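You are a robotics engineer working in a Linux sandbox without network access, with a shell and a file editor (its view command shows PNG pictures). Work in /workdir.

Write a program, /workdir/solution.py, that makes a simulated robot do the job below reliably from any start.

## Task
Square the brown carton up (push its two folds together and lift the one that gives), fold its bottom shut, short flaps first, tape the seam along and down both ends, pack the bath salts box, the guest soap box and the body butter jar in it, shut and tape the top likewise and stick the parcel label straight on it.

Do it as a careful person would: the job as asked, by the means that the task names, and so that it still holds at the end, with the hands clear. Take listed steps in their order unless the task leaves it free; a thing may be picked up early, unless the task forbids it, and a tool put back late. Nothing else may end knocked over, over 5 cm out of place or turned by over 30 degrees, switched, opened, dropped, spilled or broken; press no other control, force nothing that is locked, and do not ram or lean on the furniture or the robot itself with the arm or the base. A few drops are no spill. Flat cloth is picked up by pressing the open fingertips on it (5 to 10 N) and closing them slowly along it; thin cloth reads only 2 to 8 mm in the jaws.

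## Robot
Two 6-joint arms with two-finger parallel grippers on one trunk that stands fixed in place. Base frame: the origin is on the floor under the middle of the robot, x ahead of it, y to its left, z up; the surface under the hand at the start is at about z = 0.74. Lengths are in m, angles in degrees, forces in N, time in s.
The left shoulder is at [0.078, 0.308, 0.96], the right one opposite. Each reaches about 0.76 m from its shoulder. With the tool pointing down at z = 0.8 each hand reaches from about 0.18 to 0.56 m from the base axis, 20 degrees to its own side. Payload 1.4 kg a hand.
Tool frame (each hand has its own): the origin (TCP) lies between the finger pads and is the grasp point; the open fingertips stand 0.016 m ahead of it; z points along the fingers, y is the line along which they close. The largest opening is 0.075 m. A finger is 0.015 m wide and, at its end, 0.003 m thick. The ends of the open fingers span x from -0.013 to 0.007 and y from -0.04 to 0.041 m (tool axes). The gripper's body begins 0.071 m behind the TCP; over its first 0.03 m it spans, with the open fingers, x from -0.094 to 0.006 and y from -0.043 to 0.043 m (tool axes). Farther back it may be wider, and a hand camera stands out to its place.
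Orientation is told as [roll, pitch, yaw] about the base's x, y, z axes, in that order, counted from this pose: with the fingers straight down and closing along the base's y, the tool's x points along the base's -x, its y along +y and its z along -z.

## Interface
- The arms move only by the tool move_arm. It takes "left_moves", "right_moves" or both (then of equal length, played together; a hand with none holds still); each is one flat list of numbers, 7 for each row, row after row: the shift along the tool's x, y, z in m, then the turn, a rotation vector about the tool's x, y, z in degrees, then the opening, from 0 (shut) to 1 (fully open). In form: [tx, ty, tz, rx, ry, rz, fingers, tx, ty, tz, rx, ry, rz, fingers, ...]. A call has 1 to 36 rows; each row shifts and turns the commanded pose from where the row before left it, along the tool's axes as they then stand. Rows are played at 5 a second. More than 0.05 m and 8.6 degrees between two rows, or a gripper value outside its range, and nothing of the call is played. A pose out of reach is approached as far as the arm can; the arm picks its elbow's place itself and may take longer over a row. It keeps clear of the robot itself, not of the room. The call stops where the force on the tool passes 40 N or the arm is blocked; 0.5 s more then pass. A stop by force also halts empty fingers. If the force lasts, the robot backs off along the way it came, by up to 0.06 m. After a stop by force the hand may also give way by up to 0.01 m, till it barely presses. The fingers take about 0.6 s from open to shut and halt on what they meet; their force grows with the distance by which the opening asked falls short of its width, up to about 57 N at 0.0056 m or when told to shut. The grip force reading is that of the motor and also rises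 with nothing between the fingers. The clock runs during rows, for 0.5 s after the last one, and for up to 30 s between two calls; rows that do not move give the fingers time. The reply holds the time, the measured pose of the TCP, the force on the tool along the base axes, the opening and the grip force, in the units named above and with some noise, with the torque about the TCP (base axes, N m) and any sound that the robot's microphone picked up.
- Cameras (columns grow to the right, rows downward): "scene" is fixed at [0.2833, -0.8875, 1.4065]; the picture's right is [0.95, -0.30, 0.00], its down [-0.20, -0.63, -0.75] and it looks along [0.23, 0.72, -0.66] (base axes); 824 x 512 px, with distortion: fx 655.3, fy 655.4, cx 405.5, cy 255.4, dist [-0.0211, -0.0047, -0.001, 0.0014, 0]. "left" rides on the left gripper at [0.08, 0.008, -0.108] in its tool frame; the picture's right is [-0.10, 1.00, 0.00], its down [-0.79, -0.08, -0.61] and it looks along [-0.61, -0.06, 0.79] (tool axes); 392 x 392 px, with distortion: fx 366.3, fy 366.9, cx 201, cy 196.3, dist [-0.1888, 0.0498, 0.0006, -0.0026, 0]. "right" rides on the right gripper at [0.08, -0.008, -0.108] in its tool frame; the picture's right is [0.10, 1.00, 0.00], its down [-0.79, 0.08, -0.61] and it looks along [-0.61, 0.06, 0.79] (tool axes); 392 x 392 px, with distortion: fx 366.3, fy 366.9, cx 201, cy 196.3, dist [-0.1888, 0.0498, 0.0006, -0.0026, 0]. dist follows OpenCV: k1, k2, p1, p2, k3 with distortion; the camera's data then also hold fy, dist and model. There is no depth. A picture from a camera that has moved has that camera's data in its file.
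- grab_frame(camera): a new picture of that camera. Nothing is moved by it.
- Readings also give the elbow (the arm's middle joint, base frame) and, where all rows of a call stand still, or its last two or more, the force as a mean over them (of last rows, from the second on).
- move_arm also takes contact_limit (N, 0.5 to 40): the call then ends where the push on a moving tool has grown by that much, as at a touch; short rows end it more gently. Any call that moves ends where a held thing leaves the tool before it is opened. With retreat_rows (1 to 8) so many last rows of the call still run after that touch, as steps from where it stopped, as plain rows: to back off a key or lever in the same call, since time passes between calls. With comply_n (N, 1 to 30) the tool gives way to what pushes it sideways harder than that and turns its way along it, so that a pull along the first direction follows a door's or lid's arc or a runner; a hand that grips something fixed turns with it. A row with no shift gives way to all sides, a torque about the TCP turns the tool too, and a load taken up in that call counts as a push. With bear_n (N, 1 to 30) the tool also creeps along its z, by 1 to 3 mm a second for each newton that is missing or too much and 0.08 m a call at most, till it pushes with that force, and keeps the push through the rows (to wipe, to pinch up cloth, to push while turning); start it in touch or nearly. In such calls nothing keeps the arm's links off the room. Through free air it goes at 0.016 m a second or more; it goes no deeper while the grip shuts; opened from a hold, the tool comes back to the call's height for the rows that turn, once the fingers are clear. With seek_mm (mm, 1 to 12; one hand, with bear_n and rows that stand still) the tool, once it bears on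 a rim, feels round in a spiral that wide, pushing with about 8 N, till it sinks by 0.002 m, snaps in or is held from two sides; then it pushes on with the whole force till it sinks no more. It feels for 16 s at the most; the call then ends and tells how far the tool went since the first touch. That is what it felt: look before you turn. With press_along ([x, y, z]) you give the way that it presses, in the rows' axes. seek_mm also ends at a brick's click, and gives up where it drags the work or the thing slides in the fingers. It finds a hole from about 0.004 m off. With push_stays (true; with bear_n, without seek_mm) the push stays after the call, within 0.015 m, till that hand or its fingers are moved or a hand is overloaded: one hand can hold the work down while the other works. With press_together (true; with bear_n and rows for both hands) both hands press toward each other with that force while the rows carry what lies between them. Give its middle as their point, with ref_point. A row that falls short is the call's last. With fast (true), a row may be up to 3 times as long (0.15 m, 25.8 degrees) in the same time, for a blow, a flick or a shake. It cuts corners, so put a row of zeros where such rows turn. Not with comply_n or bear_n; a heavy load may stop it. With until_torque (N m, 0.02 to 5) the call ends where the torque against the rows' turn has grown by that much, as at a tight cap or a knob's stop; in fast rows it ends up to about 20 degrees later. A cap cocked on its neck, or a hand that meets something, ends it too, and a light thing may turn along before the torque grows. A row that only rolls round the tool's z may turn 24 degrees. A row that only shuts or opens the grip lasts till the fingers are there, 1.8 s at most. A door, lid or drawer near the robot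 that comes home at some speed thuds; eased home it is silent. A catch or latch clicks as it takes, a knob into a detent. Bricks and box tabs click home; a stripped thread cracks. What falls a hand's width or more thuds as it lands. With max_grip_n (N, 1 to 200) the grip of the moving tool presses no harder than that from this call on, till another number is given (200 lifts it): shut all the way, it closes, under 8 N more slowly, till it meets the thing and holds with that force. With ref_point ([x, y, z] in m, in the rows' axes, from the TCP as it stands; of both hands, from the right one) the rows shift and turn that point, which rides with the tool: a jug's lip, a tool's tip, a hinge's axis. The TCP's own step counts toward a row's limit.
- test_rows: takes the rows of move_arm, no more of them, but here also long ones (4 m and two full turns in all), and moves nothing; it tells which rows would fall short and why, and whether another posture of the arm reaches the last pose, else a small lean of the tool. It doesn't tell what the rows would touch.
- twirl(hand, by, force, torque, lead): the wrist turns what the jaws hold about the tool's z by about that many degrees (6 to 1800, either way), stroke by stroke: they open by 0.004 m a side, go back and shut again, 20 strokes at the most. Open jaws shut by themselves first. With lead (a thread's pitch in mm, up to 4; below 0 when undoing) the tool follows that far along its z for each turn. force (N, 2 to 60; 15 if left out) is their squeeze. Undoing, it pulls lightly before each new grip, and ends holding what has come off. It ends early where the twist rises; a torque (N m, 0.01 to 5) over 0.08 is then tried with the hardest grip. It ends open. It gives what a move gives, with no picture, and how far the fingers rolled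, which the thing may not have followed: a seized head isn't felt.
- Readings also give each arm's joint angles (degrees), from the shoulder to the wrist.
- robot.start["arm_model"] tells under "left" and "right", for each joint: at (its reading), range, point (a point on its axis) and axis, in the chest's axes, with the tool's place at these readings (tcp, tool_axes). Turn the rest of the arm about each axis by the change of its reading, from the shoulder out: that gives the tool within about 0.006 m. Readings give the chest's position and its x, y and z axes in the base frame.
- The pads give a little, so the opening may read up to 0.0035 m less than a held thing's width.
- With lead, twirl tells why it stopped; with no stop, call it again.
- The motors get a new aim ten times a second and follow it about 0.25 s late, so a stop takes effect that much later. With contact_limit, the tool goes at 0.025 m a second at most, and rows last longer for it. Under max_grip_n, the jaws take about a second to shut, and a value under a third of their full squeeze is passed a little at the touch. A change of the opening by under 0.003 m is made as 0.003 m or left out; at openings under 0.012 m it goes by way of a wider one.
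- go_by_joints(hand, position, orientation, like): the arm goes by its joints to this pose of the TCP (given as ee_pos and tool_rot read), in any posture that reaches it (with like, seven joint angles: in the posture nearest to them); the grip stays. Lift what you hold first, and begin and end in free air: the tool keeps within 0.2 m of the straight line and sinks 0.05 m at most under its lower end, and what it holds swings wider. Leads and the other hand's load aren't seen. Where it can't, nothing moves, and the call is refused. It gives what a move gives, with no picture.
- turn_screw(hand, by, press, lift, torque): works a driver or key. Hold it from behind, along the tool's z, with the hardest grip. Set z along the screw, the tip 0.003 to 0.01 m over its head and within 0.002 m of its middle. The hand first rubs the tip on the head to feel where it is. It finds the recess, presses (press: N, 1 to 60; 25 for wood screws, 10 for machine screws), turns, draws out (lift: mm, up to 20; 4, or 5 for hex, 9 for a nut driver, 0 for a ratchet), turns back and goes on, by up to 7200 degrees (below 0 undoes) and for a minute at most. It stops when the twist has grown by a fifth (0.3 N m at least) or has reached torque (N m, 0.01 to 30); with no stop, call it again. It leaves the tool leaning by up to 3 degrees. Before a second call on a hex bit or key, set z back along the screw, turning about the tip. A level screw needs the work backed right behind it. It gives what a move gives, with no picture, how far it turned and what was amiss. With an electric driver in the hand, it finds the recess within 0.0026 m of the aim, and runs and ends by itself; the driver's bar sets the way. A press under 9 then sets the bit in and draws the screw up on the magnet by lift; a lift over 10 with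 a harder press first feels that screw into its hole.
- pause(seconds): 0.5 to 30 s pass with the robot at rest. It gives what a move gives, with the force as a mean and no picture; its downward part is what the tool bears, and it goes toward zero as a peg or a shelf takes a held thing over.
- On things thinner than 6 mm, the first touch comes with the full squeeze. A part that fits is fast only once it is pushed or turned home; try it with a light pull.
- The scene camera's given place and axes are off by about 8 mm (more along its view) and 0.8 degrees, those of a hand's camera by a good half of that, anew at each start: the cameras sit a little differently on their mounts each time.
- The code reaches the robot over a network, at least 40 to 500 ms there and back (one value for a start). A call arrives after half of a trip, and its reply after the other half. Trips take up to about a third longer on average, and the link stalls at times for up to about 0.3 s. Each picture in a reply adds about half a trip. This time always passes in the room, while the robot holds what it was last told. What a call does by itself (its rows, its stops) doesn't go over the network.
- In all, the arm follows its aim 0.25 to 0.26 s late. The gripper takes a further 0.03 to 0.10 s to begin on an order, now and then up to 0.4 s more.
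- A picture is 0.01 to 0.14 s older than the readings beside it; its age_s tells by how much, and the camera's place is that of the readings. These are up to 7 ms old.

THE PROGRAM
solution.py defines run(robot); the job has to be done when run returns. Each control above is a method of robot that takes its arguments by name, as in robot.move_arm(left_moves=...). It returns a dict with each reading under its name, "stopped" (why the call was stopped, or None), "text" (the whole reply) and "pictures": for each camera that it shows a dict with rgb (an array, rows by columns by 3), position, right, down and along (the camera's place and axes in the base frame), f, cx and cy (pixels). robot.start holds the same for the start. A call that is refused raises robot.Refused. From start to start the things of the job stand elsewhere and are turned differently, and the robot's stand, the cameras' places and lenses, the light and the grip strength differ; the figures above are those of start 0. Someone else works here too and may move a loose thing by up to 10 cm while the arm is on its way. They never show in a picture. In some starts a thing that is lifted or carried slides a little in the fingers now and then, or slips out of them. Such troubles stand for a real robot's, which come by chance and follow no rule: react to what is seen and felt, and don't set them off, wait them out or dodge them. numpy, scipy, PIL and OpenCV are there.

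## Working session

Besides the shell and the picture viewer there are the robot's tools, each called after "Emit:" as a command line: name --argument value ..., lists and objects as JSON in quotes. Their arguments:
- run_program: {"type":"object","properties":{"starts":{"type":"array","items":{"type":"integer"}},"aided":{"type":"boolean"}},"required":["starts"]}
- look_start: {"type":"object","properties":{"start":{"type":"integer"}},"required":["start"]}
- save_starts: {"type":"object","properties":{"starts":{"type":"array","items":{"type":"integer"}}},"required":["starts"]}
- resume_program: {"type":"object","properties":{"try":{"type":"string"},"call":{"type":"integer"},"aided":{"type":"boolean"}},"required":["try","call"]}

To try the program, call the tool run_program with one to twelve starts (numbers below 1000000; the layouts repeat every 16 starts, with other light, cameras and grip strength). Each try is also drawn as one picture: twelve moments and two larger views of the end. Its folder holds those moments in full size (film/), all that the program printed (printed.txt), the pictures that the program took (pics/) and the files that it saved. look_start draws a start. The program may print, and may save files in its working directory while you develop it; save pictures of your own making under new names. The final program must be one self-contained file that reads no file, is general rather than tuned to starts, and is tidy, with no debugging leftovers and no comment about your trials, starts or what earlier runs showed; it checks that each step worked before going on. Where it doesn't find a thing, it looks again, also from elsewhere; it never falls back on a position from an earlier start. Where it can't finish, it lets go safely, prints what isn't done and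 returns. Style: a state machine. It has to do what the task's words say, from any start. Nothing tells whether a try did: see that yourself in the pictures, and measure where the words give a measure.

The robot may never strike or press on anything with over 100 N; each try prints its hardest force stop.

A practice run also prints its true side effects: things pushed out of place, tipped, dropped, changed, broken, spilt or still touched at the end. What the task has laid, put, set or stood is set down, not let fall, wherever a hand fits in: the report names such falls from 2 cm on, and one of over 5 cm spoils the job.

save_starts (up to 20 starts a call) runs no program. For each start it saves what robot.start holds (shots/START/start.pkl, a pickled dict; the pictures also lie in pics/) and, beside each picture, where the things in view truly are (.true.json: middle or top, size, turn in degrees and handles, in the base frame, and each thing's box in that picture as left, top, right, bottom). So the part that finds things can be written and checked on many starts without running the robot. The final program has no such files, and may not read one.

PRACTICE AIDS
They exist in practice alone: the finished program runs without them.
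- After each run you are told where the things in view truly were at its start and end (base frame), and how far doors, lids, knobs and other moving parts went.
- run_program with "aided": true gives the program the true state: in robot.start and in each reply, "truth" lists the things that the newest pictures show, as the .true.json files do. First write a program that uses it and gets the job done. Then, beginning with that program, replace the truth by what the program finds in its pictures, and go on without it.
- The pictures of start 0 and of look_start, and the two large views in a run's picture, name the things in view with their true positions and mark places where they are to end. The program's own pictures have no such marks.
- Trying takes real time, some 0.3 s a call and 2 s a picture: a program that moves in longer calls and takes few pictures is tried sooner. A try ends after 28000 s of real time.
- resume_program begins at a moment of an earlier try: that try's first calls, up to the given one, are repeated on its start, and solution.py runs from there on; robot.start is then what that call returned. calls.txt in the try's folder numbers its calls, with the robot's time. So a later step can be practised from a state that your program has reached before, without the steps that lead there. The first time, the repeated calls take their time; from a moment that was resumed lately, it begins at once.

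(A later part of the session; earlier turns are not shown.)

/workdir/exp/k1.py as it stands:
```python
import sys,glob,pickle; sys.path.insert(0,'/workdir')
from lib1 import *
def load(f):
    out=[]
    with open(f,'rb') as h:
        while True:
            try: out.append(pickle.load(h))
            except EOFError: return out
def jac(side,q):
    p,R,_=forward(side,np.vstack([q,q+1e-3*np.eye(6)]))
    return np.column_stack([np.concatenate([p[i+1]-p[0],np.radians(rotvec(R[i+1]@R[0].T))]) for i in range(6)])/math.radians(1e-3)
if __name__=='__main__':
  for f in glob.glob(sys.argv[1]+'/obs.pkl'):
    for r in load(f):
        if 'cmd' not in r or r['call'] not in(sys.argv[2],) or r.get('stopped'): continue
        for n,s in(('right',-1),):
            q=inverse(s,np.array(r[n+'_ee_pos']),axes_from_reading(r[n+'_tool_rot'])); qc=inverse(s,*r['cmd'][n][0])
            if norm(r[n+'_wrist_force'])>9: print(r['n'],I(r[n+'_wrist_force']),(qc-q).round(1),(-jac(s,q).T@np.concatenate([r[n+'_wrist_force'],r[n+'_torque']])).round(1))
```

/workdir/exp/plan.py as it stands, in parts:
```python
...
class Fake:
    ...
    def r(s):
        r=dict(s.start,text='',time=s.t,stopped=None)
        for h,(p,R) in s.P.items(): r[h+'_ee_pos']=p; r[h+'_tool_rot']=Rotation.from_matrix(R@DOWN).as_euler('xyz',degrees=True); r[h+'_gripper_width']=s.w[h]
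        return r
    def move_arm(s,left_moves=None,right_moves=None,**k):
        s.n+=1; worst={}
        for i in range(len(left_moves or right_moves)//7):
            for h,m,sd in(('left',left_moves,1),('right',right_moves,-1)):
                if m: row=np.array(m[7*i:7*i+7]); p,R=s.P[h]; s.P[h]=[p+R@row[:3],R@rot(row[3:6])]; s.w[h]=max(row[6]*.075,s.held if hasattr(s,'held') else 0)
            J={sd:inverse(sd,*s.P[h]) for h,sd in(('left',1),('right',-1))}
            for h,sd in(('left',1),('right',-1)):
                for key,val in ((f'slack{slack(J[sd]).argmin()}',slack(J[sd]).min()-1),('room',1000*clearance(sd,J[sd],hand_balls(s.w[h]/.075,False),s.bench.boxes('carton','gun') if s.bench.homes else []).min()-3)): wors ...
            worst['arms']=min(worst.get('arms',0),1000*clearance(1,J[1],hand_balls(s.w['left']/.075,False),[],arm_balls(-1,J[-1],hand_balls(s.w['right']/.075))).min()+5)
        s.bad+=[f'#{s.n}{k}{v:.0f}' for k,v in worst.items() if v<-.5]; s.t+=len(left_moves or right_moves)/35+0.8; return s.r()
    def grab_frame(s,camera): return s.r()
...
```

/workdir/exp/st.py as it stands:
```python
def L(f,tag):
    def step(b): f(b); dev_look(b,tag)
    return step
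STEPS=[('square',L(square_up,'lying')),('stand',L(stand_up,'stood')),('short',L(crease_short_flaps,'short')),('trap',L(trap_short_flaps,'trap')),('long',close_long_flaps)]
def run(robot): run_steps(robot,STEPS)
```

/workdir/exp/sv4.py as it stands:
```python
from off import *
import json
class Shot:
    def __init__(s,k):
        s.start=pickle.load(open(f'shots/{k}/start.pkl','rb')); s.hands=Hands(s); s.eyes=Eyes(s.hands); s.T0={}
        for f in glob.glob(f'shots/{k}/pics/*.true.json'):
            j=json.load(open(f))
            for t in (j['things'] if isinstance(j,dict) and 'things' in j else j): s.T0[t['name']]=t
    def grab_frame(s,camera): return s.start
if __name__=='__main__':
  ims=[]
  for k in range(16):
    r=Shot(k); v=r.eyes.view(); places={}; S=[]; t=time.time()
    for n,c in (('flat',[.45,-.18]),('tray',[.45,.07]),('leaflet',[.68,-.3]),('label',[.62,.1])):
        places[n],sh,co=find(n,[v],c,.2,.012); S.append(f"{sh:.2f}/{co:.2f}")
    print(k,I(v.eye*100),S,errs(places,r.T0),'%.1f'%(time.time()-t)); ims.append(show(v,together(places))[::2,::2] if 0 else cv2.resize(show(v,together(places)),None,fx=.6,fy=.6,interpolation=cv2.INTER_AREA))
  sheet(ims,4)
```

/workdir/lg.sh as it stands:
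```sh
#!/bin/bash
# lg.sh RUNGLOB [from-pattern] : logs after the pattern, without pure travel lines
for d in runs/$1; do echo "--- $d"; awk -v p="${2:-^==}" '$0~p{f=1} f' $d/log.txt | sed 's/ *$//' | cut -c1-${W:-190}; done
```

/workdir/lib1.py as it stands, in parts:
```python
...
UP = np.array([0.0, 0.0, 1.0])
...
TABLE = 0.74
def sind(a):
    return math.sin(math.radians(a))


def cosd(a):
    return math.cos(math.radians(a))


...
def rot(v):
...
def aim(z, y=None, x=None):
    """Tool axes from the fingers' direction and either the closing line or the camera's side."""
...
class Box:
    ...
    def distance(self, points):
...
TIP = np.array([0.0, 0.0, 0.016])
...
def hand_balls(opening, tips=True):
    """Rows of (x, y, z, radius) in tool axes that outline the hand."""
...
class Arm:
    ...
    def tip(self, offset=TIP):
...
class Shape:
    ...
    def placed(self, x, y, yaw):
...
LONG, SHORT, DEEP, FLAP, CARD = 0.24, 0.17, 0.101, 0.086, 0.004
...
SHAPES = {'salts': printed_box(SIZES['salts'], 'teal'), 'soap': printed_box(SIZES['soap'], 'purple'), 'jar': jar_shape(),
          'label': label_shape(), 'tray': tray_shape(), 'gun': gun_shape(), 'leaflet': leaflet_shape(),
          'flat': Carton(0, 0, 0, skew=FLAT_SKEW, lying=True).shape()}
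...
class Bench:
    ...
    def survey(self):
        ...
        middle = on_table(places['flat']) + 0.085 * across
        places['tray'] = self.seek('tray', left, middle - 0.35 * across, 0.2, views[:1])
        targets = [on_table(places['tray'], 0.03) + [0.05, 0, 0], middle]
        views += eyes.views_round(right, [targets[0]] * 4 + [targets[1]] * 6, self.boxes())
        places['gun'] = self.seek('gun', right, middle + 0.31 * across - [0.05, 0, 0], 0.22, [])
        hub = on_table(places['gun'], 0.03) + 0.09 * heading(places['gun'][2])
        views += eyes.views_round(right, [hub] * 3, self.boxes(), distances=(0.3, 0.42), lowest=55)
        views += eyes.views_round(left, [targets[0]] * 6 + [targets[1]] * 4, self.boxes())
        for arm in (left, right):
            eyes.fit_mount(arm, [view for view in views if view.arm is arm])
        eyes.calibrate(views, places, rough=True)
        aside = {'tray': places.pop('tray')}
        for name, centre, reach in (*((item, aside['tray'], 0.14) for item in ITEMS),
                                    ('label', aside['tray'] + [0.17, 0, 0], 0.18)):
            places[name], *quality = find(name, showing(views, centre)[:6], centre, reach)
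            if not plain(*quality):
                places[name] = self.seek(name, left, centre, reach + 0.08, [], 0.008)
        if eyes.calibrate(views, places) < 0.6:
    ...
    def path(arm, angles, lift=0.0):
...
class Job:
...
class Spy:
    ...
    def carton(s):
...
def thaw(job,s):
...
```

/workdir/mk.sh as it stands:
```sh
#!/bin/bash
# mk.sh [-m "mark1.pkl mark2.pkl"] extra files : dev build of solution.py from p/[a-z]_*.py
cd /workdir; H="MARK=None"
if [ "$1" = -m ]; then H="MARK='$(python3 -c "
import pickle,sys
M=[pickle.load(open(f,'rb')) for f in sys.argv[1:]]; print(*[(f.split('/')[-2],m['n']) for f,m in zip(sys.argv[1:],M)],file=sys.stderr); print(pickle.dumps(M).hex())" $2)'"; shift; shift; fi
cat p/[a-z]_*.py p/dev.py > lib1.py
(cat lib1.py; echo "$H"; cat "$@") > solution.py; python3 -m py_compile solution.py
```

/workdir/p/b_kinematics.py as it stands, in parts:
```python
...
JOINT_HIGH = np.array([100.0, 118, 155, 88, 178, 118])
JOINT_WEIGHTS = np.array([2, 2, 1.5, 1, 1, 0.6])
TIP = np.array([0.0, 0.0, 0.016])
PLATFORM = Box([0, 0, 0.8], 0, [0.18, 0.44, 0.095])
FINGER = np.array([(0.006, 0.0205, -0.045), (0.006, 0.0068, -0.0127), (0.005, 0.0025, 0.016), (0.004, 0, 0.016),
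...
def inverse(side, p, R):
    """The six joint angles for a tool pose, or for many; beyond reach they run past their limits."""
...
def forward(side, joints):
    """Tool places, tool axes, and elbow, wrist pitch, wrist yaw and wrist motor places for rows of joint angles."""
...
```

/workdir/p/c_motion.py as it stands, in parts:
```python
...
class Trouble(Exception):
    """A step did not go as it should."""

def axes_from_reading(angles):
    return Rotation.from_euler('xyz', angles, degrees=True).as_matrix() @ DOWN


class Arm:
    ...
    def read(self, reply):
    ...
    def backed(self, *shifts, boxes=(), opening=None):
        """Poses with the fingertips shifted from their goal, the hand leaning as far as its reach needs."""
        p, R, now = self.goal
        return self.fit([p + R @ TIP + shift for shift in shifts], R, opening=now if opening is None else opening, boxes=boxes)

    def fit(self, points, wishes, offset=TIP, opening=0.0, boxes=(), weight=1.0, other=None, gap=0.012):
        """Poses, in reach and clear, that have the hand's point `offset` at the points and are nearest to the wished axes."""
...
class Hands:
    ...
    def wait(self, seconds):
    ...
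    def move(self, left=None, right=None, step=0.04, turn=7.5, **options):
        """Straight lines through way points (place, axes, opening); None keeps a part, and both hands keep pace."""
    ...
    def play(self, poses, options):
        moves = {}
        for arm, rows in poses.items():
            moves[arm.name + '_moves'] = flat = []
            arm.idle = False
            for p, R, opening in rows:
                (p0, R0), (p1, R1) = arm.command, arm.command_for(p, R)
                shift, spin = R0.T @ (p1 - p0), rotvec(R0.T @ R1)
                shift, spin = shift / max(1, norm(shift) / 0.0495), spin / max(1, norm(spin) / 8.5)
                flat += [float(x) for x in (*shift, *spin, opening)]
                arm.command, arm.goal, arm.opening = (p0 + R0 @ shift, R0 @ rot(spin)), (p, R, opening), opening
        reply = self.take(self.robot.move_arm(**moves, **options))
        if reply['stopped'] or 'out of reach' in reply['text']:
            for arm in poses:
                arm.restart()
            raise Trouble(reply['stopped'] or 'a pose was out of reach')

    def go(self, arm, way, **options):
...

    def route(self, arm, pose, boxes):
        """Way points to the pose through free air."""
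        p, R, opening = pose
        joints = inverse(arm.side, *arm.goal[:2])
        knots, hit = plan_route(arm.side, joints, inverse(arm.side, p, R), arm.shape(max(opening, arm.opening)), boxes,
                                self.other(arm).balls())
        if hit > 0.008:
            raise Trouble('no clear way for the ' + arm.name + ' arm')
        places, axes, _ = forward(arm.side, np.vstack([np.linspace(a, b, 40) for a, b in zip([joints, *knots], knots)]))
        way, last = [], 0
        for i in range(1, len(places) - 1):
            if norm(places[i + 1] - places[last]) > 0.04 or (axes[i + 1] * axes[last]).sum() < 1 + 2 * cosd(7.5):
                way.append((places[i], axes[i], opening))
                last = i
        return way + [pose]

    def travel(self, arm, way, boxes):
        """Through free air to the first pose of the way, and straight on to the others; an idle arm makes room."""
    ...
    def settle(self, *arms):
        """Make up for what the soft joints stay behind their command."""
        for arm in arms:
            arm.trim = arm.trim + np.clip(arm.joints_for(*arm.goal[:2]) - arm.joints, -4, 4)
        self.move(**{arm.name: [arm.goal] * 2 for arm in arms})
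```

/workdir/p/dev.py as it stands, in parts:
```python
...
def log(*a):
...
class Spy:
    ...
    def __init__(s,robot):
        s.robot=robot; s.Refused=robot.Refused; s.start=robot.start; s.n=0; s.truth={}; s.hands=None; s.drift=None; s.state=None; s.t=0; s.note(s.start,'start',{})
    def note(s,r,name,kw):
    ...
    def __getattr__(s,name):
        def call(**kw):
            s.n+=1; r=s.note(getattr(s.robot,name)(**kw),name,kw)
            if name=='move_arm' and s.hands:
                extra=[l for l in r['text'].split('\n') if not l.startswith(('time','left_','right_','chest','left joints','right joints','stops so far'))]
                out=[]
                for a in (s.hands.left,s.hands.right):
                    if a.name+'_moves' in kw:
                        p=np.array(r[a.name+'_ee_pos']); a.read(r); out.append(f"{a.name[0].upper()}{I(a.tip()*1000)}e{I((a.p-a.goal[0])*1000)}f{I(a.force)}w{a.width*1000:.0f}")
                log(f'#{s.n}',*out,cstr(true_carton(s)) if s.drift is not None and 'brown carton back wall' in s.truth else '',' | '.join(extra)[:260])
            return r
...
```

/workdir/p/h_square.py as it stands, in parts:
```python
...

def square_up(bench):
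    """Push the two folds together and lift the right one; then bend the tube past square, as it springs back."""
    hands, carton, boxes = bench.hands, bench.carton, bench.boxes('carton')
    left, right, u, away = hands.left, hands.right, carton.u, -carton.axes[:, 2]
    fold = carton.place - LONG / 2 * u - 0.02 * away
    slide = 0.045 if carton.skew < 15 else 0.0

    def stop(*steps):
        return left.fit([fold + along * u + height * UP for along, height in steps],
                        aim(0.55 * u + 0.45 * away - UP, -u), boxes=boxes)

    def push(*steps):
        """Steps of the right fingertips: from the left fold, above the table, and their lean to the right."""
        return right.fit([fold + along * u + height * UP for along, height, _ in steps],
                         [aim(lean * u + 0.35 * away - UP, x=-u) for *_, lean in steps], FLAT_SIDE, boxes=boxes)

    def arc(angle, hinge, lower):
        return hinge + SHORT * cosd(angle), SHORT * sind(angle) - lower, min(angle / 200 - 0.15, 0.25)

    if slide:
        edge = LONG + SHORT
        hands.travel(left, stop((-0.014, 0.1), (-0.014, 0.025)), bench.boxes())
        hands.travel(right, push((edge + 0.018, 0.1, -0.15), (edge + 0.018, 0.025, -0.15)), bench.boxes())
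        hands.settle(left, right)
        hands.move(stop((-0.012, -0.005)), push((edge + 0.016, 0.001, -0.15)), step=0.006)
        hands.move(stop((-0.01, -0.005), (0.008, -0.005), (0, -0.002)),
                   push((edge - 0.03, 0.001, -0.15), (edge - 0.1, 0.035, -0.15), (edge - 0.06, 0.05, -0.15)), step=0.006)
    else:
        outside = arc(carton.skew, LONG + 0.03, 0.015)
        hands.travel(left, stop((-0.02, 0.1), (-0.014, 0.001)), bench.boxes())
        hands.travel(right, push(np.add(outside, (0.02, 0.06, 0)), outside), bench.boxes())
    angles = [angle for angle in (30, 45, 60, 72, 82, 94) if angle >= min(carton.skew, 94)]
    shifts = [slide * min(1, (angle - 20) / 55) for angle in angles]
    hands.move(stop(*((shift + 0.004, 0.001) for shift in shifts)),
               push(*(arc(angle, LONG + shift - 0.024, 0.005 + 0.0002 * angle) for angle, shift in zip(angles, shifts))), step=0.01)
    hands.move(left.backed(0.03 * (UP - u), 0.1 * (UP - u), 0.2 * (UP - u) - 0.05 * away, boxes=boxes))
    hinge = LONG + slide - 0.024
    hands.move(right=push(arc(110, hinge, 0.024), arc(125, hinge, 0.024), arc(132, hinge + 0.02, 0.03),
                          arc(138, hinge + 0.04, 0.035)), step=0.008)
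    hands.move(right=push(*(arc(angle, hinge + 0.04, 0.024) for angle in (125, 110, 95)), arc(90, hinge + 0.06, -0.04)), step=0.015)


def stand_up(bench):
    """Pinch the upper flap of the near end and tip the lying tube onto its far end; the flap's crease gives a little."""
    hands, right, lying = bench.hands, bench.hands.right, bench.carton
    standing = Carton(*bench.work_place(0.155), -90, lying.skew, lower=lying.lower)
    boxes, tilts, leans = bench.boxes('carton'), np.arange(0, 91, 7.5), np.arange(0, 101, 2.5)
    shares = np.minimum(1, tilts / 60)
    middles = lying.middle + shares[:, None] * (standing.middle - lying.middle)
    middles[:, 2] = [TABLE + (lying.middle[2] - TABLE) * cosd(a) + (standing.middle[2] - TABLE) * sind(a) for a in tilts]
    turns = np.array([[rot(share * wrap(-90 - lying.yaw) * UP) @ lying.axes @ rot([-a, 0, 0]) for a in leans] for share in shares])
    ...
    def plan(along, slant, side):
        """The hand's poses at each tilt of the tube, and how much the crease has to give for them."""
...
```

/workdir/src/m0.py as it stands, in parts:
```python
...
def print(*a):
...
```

```bash
cd /workdir && cat > exp/dbg.py <<'E'
import sys,glob,pickle; sys.path.insert(0,'/workdir')
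from lib1 import *
from k1 import load
def from_mark(f):
    M=pickle.load(open(f,'rb')); st=pickle.load(open('shots/0/start.pkl','rb'))
    class R: start=st; drift=None
    job=Job(R()); thaw(job,M['state']); return job,M
E
cat > exp/a.py <<'E'
from dbg import *
job,M=from_mark('runs/072_start13/mark_trouble.pkl'); b=job.bench; r=b.hands.right
print(b.places['gun'], r.tip(), r.R.round(2), b.carton.place,b.carton.yaw)
O=load('runs/072_start13/obs.pkl'); g=[o for o in O if o['n']==92][0]['cmd']['right'][1]
print(g[0]+g[1]@TIP,g[1].round(2))
gun=SHAPES['gun'].placed(*b.places['gun'])
for x in gun.solids: print(x.centre.round(3), x.half, [round(1000*x.distance(p+hand_balls(0)[:,:3]@R.T).min()) for p,R in((r.p,r.R),g[:2])])
E
python3 exp/a.py; ls runs/072_start13/film | tail -3
```

```text
[  0.4623  -0.6365 -23.0729] [ 0.5767 -0.5851  0.7646] [[-0.01  0.91  0.43]
 [ 0.96  0.12 -0.24]
 [-0.27  0.41 -0.87]] [ 0.5447 -0.2721  0.74  ] -81.03395372424222
[ 0.5727 -0.5831  0.743 ] [[-0.03  0.91  0.42]
 [ 0.94  0.16 -0.29]
 [-0.33  0.39 -0.86]]
[ 0.462 -0.636  0.769] [0.0645 0.0085 0.018 ] [41, 33]
[ 0.661 -0.758  0.768] [0.012 0.012 0.027] [139, 136]
[ 0.587 -0.66   0.769] [0.05  0.021 0.027] [16, 12]
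[ 0.587 -0.66   0.769] [0.05  0.021 0.027] [33, 30]
[ 0.587 -0.66   0.769] [0.05  0.021 0.027] [10, 15]
[ 0.587 -0.66   0.769] [0.05  0.021 0.027] [5, 10]
09_140s.png
10_170s.png
11_170s.png
```

```bash
cd /workdir && cat > exp/a.py <<'E'
from dbg import *
rows=[]
for f in glob.glob('runs/07[12]*/obs.pkl'):
    O=[o for o in load(f) if 'cmd' in o and 'left_ee_pos' in o]
    for z,a,b in zip(O,O[1:],O[2:]):
        if a['call']=='move_arm' and b['call']=='pause':
            for n,s in(('left',1),('right',-1)):
                if n+'_moves' not in a['kw']: continue
                Q=[inverse(s,np.array(r[n+'_ee_pos']),axes_from_reading(r[n+'_tool_rot'])) for r in(a,b)]; p,R=a['cmd'][n][0]; qc=inverse(s,p,R)
                m=np.array(a['kw'][n+'_moves']).reshape(-1,7)
                for row in m[::-1][:2]: R=R@rot(row[3:6]).T; p=p-R@row[:3]
                d=qc-inverse(s,p,R); rows.append([qc-Q[0],qc-Q[1],d])
A=np.array(rows); print(len(A))
for j in range(6):
    k=np.abs(A[:,2,j])>1.5; sg=np.sign(A[k,2,j]); X=np.column_stack([sg,np.ones(k.sum()),A[k,2,j]])
    for t in(0,1):
        c=np.linalg.lstsq(X,A[k,t,j],rcond=None)[0]; print(j,t,k.sum(),c.round(2),'res',(A[k,t,j]-X@c).std().round(2),'raw',A[k,t,j].std().round(2),end='   ')
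    print()
E
python3 exp/a.py
```

```text
154
0 0 125 [ 0.01 -0.01 -0.  ] res 0.17 raw 0.17   0 1 125 [ 0.01 -0.01 -0.01] res 0.16 raw 0.17   
1 0 90 [0.19 0.01 0.01] res 0.3 raw 0.4   1 1 90 [ 0.18 -0.01  0.  ] res 0.3 raw 0.35   
2 0 100 [ 0.14 -0.11  0.01] res 0.5 raw 0.56   2 1 100 [ 0.16 -0.08 -0.  ] res 0.51 raw 0.53   
3 0 107 [ 0.41 -0.05  0.1 ] res 0.47 raw 1.3   3 1 107 [ 0.42 -0.06  0.01] res 0.46 raw 0.67   
4 0 134 [ 0.5  -0.02  0.09] res 0.22 raw 1.1   4 1 134 [ 0.55 -0.    0.  ] res 0.2 raw 0.61   
5 0 120 [ 0.67 -0.02  0.06] res 0.3 raw 1.21   5 1 120 [ 0.65  0.   -0.01] res 0.28 raw 0.64   
```

```bash
cd /workdir && python3 - <<'E'
s=open('p/b_kinematics.py').read()
s=s.replace("""JOINT_WEIGHTS = np.array([2, 2, 1.5, 1, 1, 0.6])
""","""JOINT_WEIGHTS = np.array([2, 2, 1.5, 1, 1, 0.6])
JOINT_STIFFNESS = np.array([300, 350, 250, 15, 14.5, 15])
""")
open('p/b_kinematics.py','w').write(s)
s=open('p/c_motion.py').read()
s=s.replace('''        """Poses with the fingertips shifted from their goal, the hand leaning as far as its reach needs."""
        p, R, now = self.goal
        return self.fit([p + R @ TIP + shift for shift in shifts], R, opening=now if opening is None else opening, boxes=boxes)
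''','''        """Poses with the fingertips shifted from where they are, the hand leaning as far as its reach needs."""
        return self.fit([self.tip() + shift for shift in shifts], self.R, TIP, self.opening if opening is None else opening, boxes)

    def pressing(self, pose, force, at=TIP):
        """What to ask of the soft joints for the hand to have this pose while its point `at` pushes with this force."""
        joints = inverse(self.side, *pose[:2])
        places, axes, _ = forward(self.side, joints + np.degrees(1e-3 * np.eye(7, 6, -1)))
        work = (places + axes @ at) @ force
        places, axes, _ = forward(self.side, joints + np.degrees(1e3 * (work[1:] - work[0]) / JOINT_STIFFNESS))
        return places[0], axes[0], pose[2]
''')
s=s.replace('''        """Make up for what the soft joints stay behind their command."""
''','''        """Make up for what the soft joints stay behind their command."""
        self.wait(0.5)
''')
s=s.replace('''    def route(self''','''    def touch(self, arm, way, force=8, step=0.002):
        """Go slowly along the way; tells whether the hand met something on it."""
        try:
            self.go(arm, way, step=step, contact_limit=force)
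        except Stopped:
            return True
        return False

    def route(self''')
s=s.replace('''def axes_from_reading''','''class Stopped(Trouble):
    """The robot ended a move by itself."""


def axes_from_reading''')
s=s.replace("""            raise Trouble(reply['stopped'] or 'a pose was out of reach')""","""            raise Stopped(reply['stopped']) if reply['stopped'] else Trouble('a pose was out of reach')""")
open('p/c_motion.py','w').write(s)
s=open('p/dev.py').read()
s=s.replace("""                log(f'#{s.n}',*out,""","""                if s.auto: s.grab_frame(camera='scene')
                log(f'#{s.n}',*out,""").replace("s.robot=robot; s.Refused","s.robot=robot; s.auto=False; s.Refused")
s=s.replace("' | '.join(extra)[:260])","' | '.join(extra).replace('the force on the tool passed its limit','F').replace('(the readings are from after the stop); the commanded pose is now the measured one','')[:200])")
open('p/dev.py','w').write(s)

s=open('p/h_square.py').read()
a=s.index('def square_up'); b=s.index('def stand_up')
s=s[:a]+'''def square_up(bench):
    """Push the two folds together and lift the right one; then bend the tube past square, as it springs back."""
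    hands, carton, boxes = bench.hands, bench.carton, bench.boxes('carton')
    left, right, u, away = hands.left, hands.right, carton.u, -carton.axes[:, 2]
    fold, floor = carton.place - LONG / 2 * u - 0.02 * away, {left: 0.0, right: 0.0}

    def stop(along, height=0.0, force=0.0):
        pose, = left.fit([fold + along * u + (height + floor[left]) * UP], aim(0.55 * u + 0.45 * away - UP, -u), boxes=boxes)
        return left.pressing(pose, force * u - min(force, 4) * UP)

    def push(along, height, force=0.0, lean=-0.15):
        pose, = right.fit([fold + along * u + (height + floor[right]) * UP], aim(lean * u + 0.35 * away - UP, x=-u),
                          FLAT_SIDE, boxes=boxes)
        return right.pressing(pose, -force * u)

    def arc(angle, shift, force=0.0, lower=None):
        lower = 0.005 + 0.0002 * angle if lower is None else lower
        return push(shift + LONG + CARD + SHORT * cosd(angle), SHORT * sind(angle) - lower, force, min(angle / 200 - 0.15, 0.25))

    edge = LONG + SHORT + CARD
    hands.travel(left, [stop(-0.016, 0.1), stop(-0.016, 0.015)], bench.boxes())
    hands.travel(right, [push(edge + 0.014, 0.1), push(edge + 0.014, 0.015)], bench.boxes())
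    hands.settle(left, right)
    for arm, low in ((left, stop(-0.016, -0.025)), (right, push(edge + 0.014, -0.025))):
        if not hands.touch(arm, low):
            raise Trouble('the table was not felt')
        floor[arm] = arm.tip()[2] - TABLE
    log('floor', floor[left], floor[right])
    hands.robot.auto = True
    hands.move(stop(-0.004, 0, 8), push(edge, 0.002, 8), step=0.006)
    for angle, shift, force in ((8, 0, 14), (14, 0.005, 18), (20, 0.01, 22), (24, 0.015, 24), (30, 0.02, 17), (45, 0.03, 11), (60, 0.04, 8), (72, 0.045, 7), (82, 0.045, 6), (94, 0.045, 5)):
        hands.move(stop(shift - 0.004, 0, force), arc(angle, shift, force), step=0.008)
    hands.move(left.backed(0.03 * (UP - u), 0.1 * (UP - u), 0.2 * (UP - u) - 0.05 * away, boxes=boxes))
    for angle, shift, lower in ((110, 0.017, 0.024), (125, 0.017, 0.024), (132, 0.037, 0.03), (138, 0.057, 0.035)):
        hands.move(right=arc(angle, shift, 0, lower), step=0.008)
    hands.move(right=[arc(angle, 0.057, 0, 0.024) for angle in (125, 110, 95)] + [arc(90, 0.077, 0, -0.04)], step=0.015)
    hands.robot.auto = False


'''+s[b:]
open('p/h_square.py','w').write(s)
E
sed -i "s/run_steps(robot,STEPS)/run_steps(robot,STEPS,LAST)/" exp/st.py; echo "LAST='square'" > exp/last.py
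./mk.sh -m "runs/072_start5/mark_survey.pkl runs/072_start6/mark_survey.pkl runs/072_start13/mark_survey.pkl" exp/st.py exp/last.py; python3 exp/plan.py square_up
```

```text
square_up
  0 TROUBLE#4 the table was not felt 0s
  1 #4lroom-15 TROUBLE#4 the table was not felt 0s
  2 TROUBLE#4 the table was not felt 0s
  3 TROUBLE#4 the table was not felt 0s
  4 TROUBLE#4 the table was not felt 0s
  5 TROUBLE#4 the table was not felt 0s
  6 #4lroom-1 TROUBLE#4 the table was not felt 0s
  7 #4lroom-16 TROUBLE#4 the table was not felt 0s
  8 TROUBLE#4 the table was not felt 0s
  9 TROUBLE#4 the table was not felt 0s
  10 TROUBLE#5 the table was not felt 0s
  11 TROUBLE#4 the table was not felt 0s
  12 TROUBLE#4 the table was not felt 0s
  13 #4lroom-2 TROUBLE#4 the table was not felt 0s
  14 TROUBLE#4 the table was not felt 0s
  15 TROUBLE#4 the table was not felt 0s('072_start5', 81) ('072_start6', 81) ('072_start13', 88)
```

```bash
cd /workdir && python3 - <<'E'
s=open('p/c_motion.py').read()
s=s.replace('''    def touch(self, arm, way, force=8, step=0.002):
        """Go slowly along the way; tells whether the hand met something on it."""
        try:
            self.go(arm, way, step=step, contact_limit=force)
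''','''    def touch(self, arm, shift, force=8, step=0.002):
        """Shift the hand slowly; tells whether it met something on the way."""
        try:
            self.go(arm, (arm.goal[0] + shift,), step=step, contact_limit=force)
''')
open('p/c_motion.py','w').write(s)
s=open('p/h_square.py').read()
s=s.replace("""    for arm, low in ((left, stop(-0.016, -0.025)), (right, push(edge + 0.014, -0.025))):
        if not hands.touch(arm, low):""","""    for arm in (left, right):
        if not hands.touch(arm, -0.05 * UP):""")
open('p/h_square.py','w').write(s)
s=open('exp/plan.py').read()
s=s.replace("""        s.n+=1; worst={}
        for i in range(len(left_moves or right_moves)//7):""","""        s.n+=1; worst={}
        for i in range(int(len(left_moves or right_moves)//7*(.3 if 'contact_limit' in k else 1))):""").replace("/35+0.8; return s.r()","/35+0.8; return dict(s.r(),stopped='touch' if 'contact_limit' in k else None)")
open('exp/plan.py','w').write(s)
E
./mk.sh -m "runs/072_start5/mark_survey.pkl runs/072_start6/mark_survey.pkl runs/072_start13/mark_survey.pkl" exp/st.py exp/last.py; python3 exp/plan.py square_up | sed 's/floor.*//'
```

```text
square_up
  0 
  1 
  2 #4lroom-2 #5lroom-2 #6lroom-1 
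  3 
  4 
  5 
  6 #4lroom-4 #5lroom-4 #6lroom-3 
  7 
  8 
  9 
  10 
  11 
  12 
  13 #4lroom-4 #5lroom-4 #6lroom-4 
  14 #4lroom-1 #5lroom-1 #6lroom-2 
  15 #4lroom-1 #5lroom-1 #6lroom-2 ('072_start5', 81) ('072_start6', 81) ('072_start13', 88)
```

Emit:
resume_program --try "072_start5" --call 81 --aided true

```text
start 5: the program ran to its end; ended at 168 s after 48 calls; force stops 0; side effects: pc tray was pushed out of place; picture: runs/076_start5/film.png
truly, at the start (base frame, m): brown carton middle [0.511, -0.173, 0.742], turned -94.0 degrees; bath salts box middle [0.54, 0.1, 0.763], turned -90.0 degrees; brown carton inside top [0.466, -0.17, 0.828], turned -94.0 degrees; guest soap box middle [0.445, 0.142, 0.759], turned -90.0 degrees; body butter jar middle [0.445, 0.045, 0.764], turned -90.0 degrees; parcel label middle [0.684, 0.07, 0.815], turned -90.0 degrees; brown carton left bottom flap middle [0.424, -0.132, 0.749], turned to 0.0 degrees (shut 90.0, open 0.0); brown carton front bottom flap middle [0.417, -0.166, 0.742], turned to 0.0 degrees (shut 90.0, open 0.0); brown carton back bottom flap middle [0.406, -0.336, 0.752], turned to 0.0 degrees (shut 90.0, open 0.0); brown carton left wall middle [0.513, -0.138, 0.749], turned to 2.0 degrees (shut 90.0, open 0.0); brown carton right bottom flap middle [0.408, -0.371, 0.745], turned to -0.0 degrees (shut 90.0, open 0.0); brown carton back wall middle [0.5, -0.342, 0.752], turned to 178.0 degrees (shut 90.0, open 0.0); brown carton right wall middle [0.497, -0.377, 0.745], turned to 2.0 degrees (shut 90.0, open 0.0); brown carton left top flap middle [0.603, -0.144, 0.749], turned to 0.0 degrees (shut 90.0, open 0.0); brown carton front top flap middle [0.605, -0.179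, 0.742], turned to 0.0 degrees (shut 90.0, open 0.0); toiletries tray middle [0.49, 0.1, 0.745], turned -90.0 degrees
truly, at the end (base frame, m): brown carton middle [0.58, -0.028, 0.742], turned -108.0 degrees; brown carton inside top [0.538, -0.015, 0.829], turned -108.0 degrees; guest soap box middle [0.499, 0.282, 0.759], turned -105.0 degrees; body butter jar middle [0.472, 0.182, 0.764], turned -103.0 degrees; parcel label middle [0.712, 0.118, 0.815], turned -105.0 degrees; brown carton front bottom flap middle [0.491, 0.001, 0.742], turned to -0.0 degrees (shut 90.0, open 0.0); brown carton left bottom flap middle [0.505, 0.033, 0.748], turned to 0.3 degrees (shut 90.0, open 0.0); brown carton back bottom flap middle [0.439, -0.161, 0.751], turned to 0.3 degrees (shut 90.0, open 0.0); brown carton left wall middle [0.591, 0.005, 0.749], turned to 2.0 degrees (shut 90.0, open 0.0); brown carton right bottom flap middle [0.432, -0.196, 0.745], turned to -0.0 degrees (shut 90.0, open 0.0); brown carton back wall middle [0.528, -0.19, 0.752], turned to 178.0 degrees (shut 90.0, open 0.0); brown carton right wall middle [0.517, -0.224, 0.745], turned to 2.0 degrees (shut 90.0, open 0.0); brown carton back top flap middle [0.618, -0.219, 0.751], turned to 0.5 degrees (shut 90.0, open 0.0); toiletries tray middle [0.534, 0.236, 0.745], turned -106.0 degrees; brown carton right top flap middle [0.603, -0.251, 0.745], turned to -0.1 degrees (shut 90.0, open 0.0); brown carton front top flap middle [0.67, -0.057, 0.742], turned to 0.6 degrees (shut 90.0, open 0.0)
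truly, parts that move: brown carton left bottom flap turns from 90 (shut) to 0 (open) degrees: 0 at the start, 0 to 0.9 on the way, 0.3 at the end; brown carton front bottom flap turns from 90 (shut) to 0 (open) degrees: 0 at the start, -0.6 to 0 on the way, -0 at the end; brown carton back bottom flap turns from 90 (shut) to 0 (open) degrees: 0 at the start, 0 to 0.3 on the way, 0.3 at the end; brown carton left wall turns from 90 (shut) to 0 (open) degrees: 2 at the start, 2 to 2.2 on the way, 2 at the end; brown carton right bottom flap turns from 90 (shut) to 0 (open) degrees: -0 at the start, -0 to -0 on the way, -0 at the end; brown carton back wall turns from 90 (shut) to 0 (open) degrees: 178 at the start, 177.8 to 178 on the way, 178 at the end; brown carton right wall turns from 90 (shut) to 0 (open) degrees: 2 at the start, 2 to 2.2 on the way, 2 at the end; brown carton left top flap turns from 90 (shut) to 0 (open) degrees: 0 at the start, -0.3 to 0.8 on the way, -0.3 at the end
```

```bash
cd /workdir && ./lg.sh "076*"
```

```text
--- runs/076_start5
== square
#83 L(493,-23,755)e(-6,3,1)f(0,1,1)w0 lie(513,-163,-93,2)(0,0,0,0)
#84 R(478,-472,758)e(-2,3,4)f(0,-1,3)w0 lie(513,-163,-93,2)(0,0,0,0)
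#86 L(500,-27,755)e(1,0,0)f(0,1,2)w0 R(480,-476,754)e(0,0,0)f(0,0,3)w0 lie(513,-163,-93,2)(0,0,0,0)
#87 L(500,-26,740)e(0,0,35)f(5,-2,4)w0 lie(513,-163,-93,2)(0,0,0,0) stopped in row 10 (left hand): the force on the tool changed by as much as was asked; the commanded pose now lies on the r
#88 R(479,-476,745)e(0,0,41)f(-3,4,2)w0 lie(513,-163,-93,2)(0,0,0,0) stopped in row 8 (right hand): the force on the tool changed by as much as was asked; the commanded pose now lies on the 
floor -0.00020748812385562587 0.0053528779225054945
#90 L(495,-44,742)e(2,11,-2)f(-7,11,4)w0 R(479,-454,746)e(6,-17,-4)f(2,-9,-2)w0 lie(513,-164,-92,2)(0,0,0,0)
#92 L(496,-46,744)e(4,25,-11)f(-8,16,3)w0 R(480,-451,760)e(12,-34,-9)f(2,-14,-3)w0 lie(513,-163,-92,2)(0,0,0,0)
#94 L(496,-49,744)e(5,38,-18)f(-7,22,5)w0 R(482,-449,779)e(17,-43,-9)f(-1,-14,-2)w0 lie(514,-164,-92,2)(0,0,0,0)
#96 L(496,-53,745)e(7,49,-26)f(-7,26,5)w0 R(483,-448,795)e(21,-54,-12)f(1,-22,0)w0 lie(515,-166,-92,2)(0,0,0,0)
#98 L(497,-57,745)e(9,55,-30)f(-8,31,8)w0 R(486,-448,806)e(25,-60,-12)f(2,-23,0)w0 lie(516,-168,-92,2)(0,0,0,0)
#100 L(497,-58,742)e(6,41,-20)f(-6,23,6)w0 R(487,-452,822)e(20,-46,-5)f(0,-16,-1)w0 up(516,-253,-92,0)(0,0,0,0)
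#102 L(500,-58,740)e(8,34,-10)f(-7,20,10)w0 R(490,-446,855)e(16,-38,1)f(3,-15,1)w0 up(518,-250,-91,180)(0,0,0,0)
#104 L(506,-61,739)e(14,33,-5)f(-3,19,12)w0 R(498,-439,884)e(19,-45,7)f(2,-17,4)w0 up(523,-248,-90,180)(0,0,0,0)
#106 L(511,-61,739)e(19,35,-4)f(-4,21,14)w0 R(505,-429,905)e(24,-58,15)f(-2,-20,6)w0 up(527,-244,-89,0)(0,0,0,0)
#108 L(511,-57,739)e(19,36,-2)f(5,15,15)w0 R(514,-417,921)e(29,-70,25)f(-2,-25,11)w0 up(532,-235,-88,0)(0,0,0,0)
#110 L(517,-46,738)e(24,43,-1)f(-3,24,19)w0 R(522,-399,931)e(34,-83,35)f(-1,-30,15)w0 up(538,-221,-87,180)(0,0,0,0)
#112 L(484,155,939)e(8,-1,1)f(6,-2,1)w0 up(536,-149,-99,0)(0,0,0,0)
#114 R(437,-309,876)e(-49,-54,-7)f(-17,-22,6)w0 up(514,-130,-107,0)(0,0,0,0)
#116 R(451,-256,854)e(-38,-42,-8)f(-12,-16,4)w0 up(547,-81,-112,180)(0,0,0,0)
#118 R(446,-258,836)e(-43,-40,-7)f(-8,-11,5)w0 up(544,-82,-113,0)(0,0,0,0)
#120 R(446,-263,818)e(-42,-38,-8)f(-6,-9,4)w0 up(545,-84,-112,180)(0,0,0,0)
#122 R(488,-371,954)e(4,-2,-2)f(1,0,-2)w0 lie(579,-16,-107,2)(0,0,0,0)
#124 R(469,-87,1046)e(1,0,-4)f(-6,0,-4)w75 lie(579,-16,-107,2)(0,0,0,0)
#125 L(374,7,972)e(0,3,-6)f(7,-2,0)w75 lie(579,-16,-107,2)(0,0,0,0)
LOOK lying lie(579,-16,-107,2)(0,0,0,0)
MARK square 129
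```

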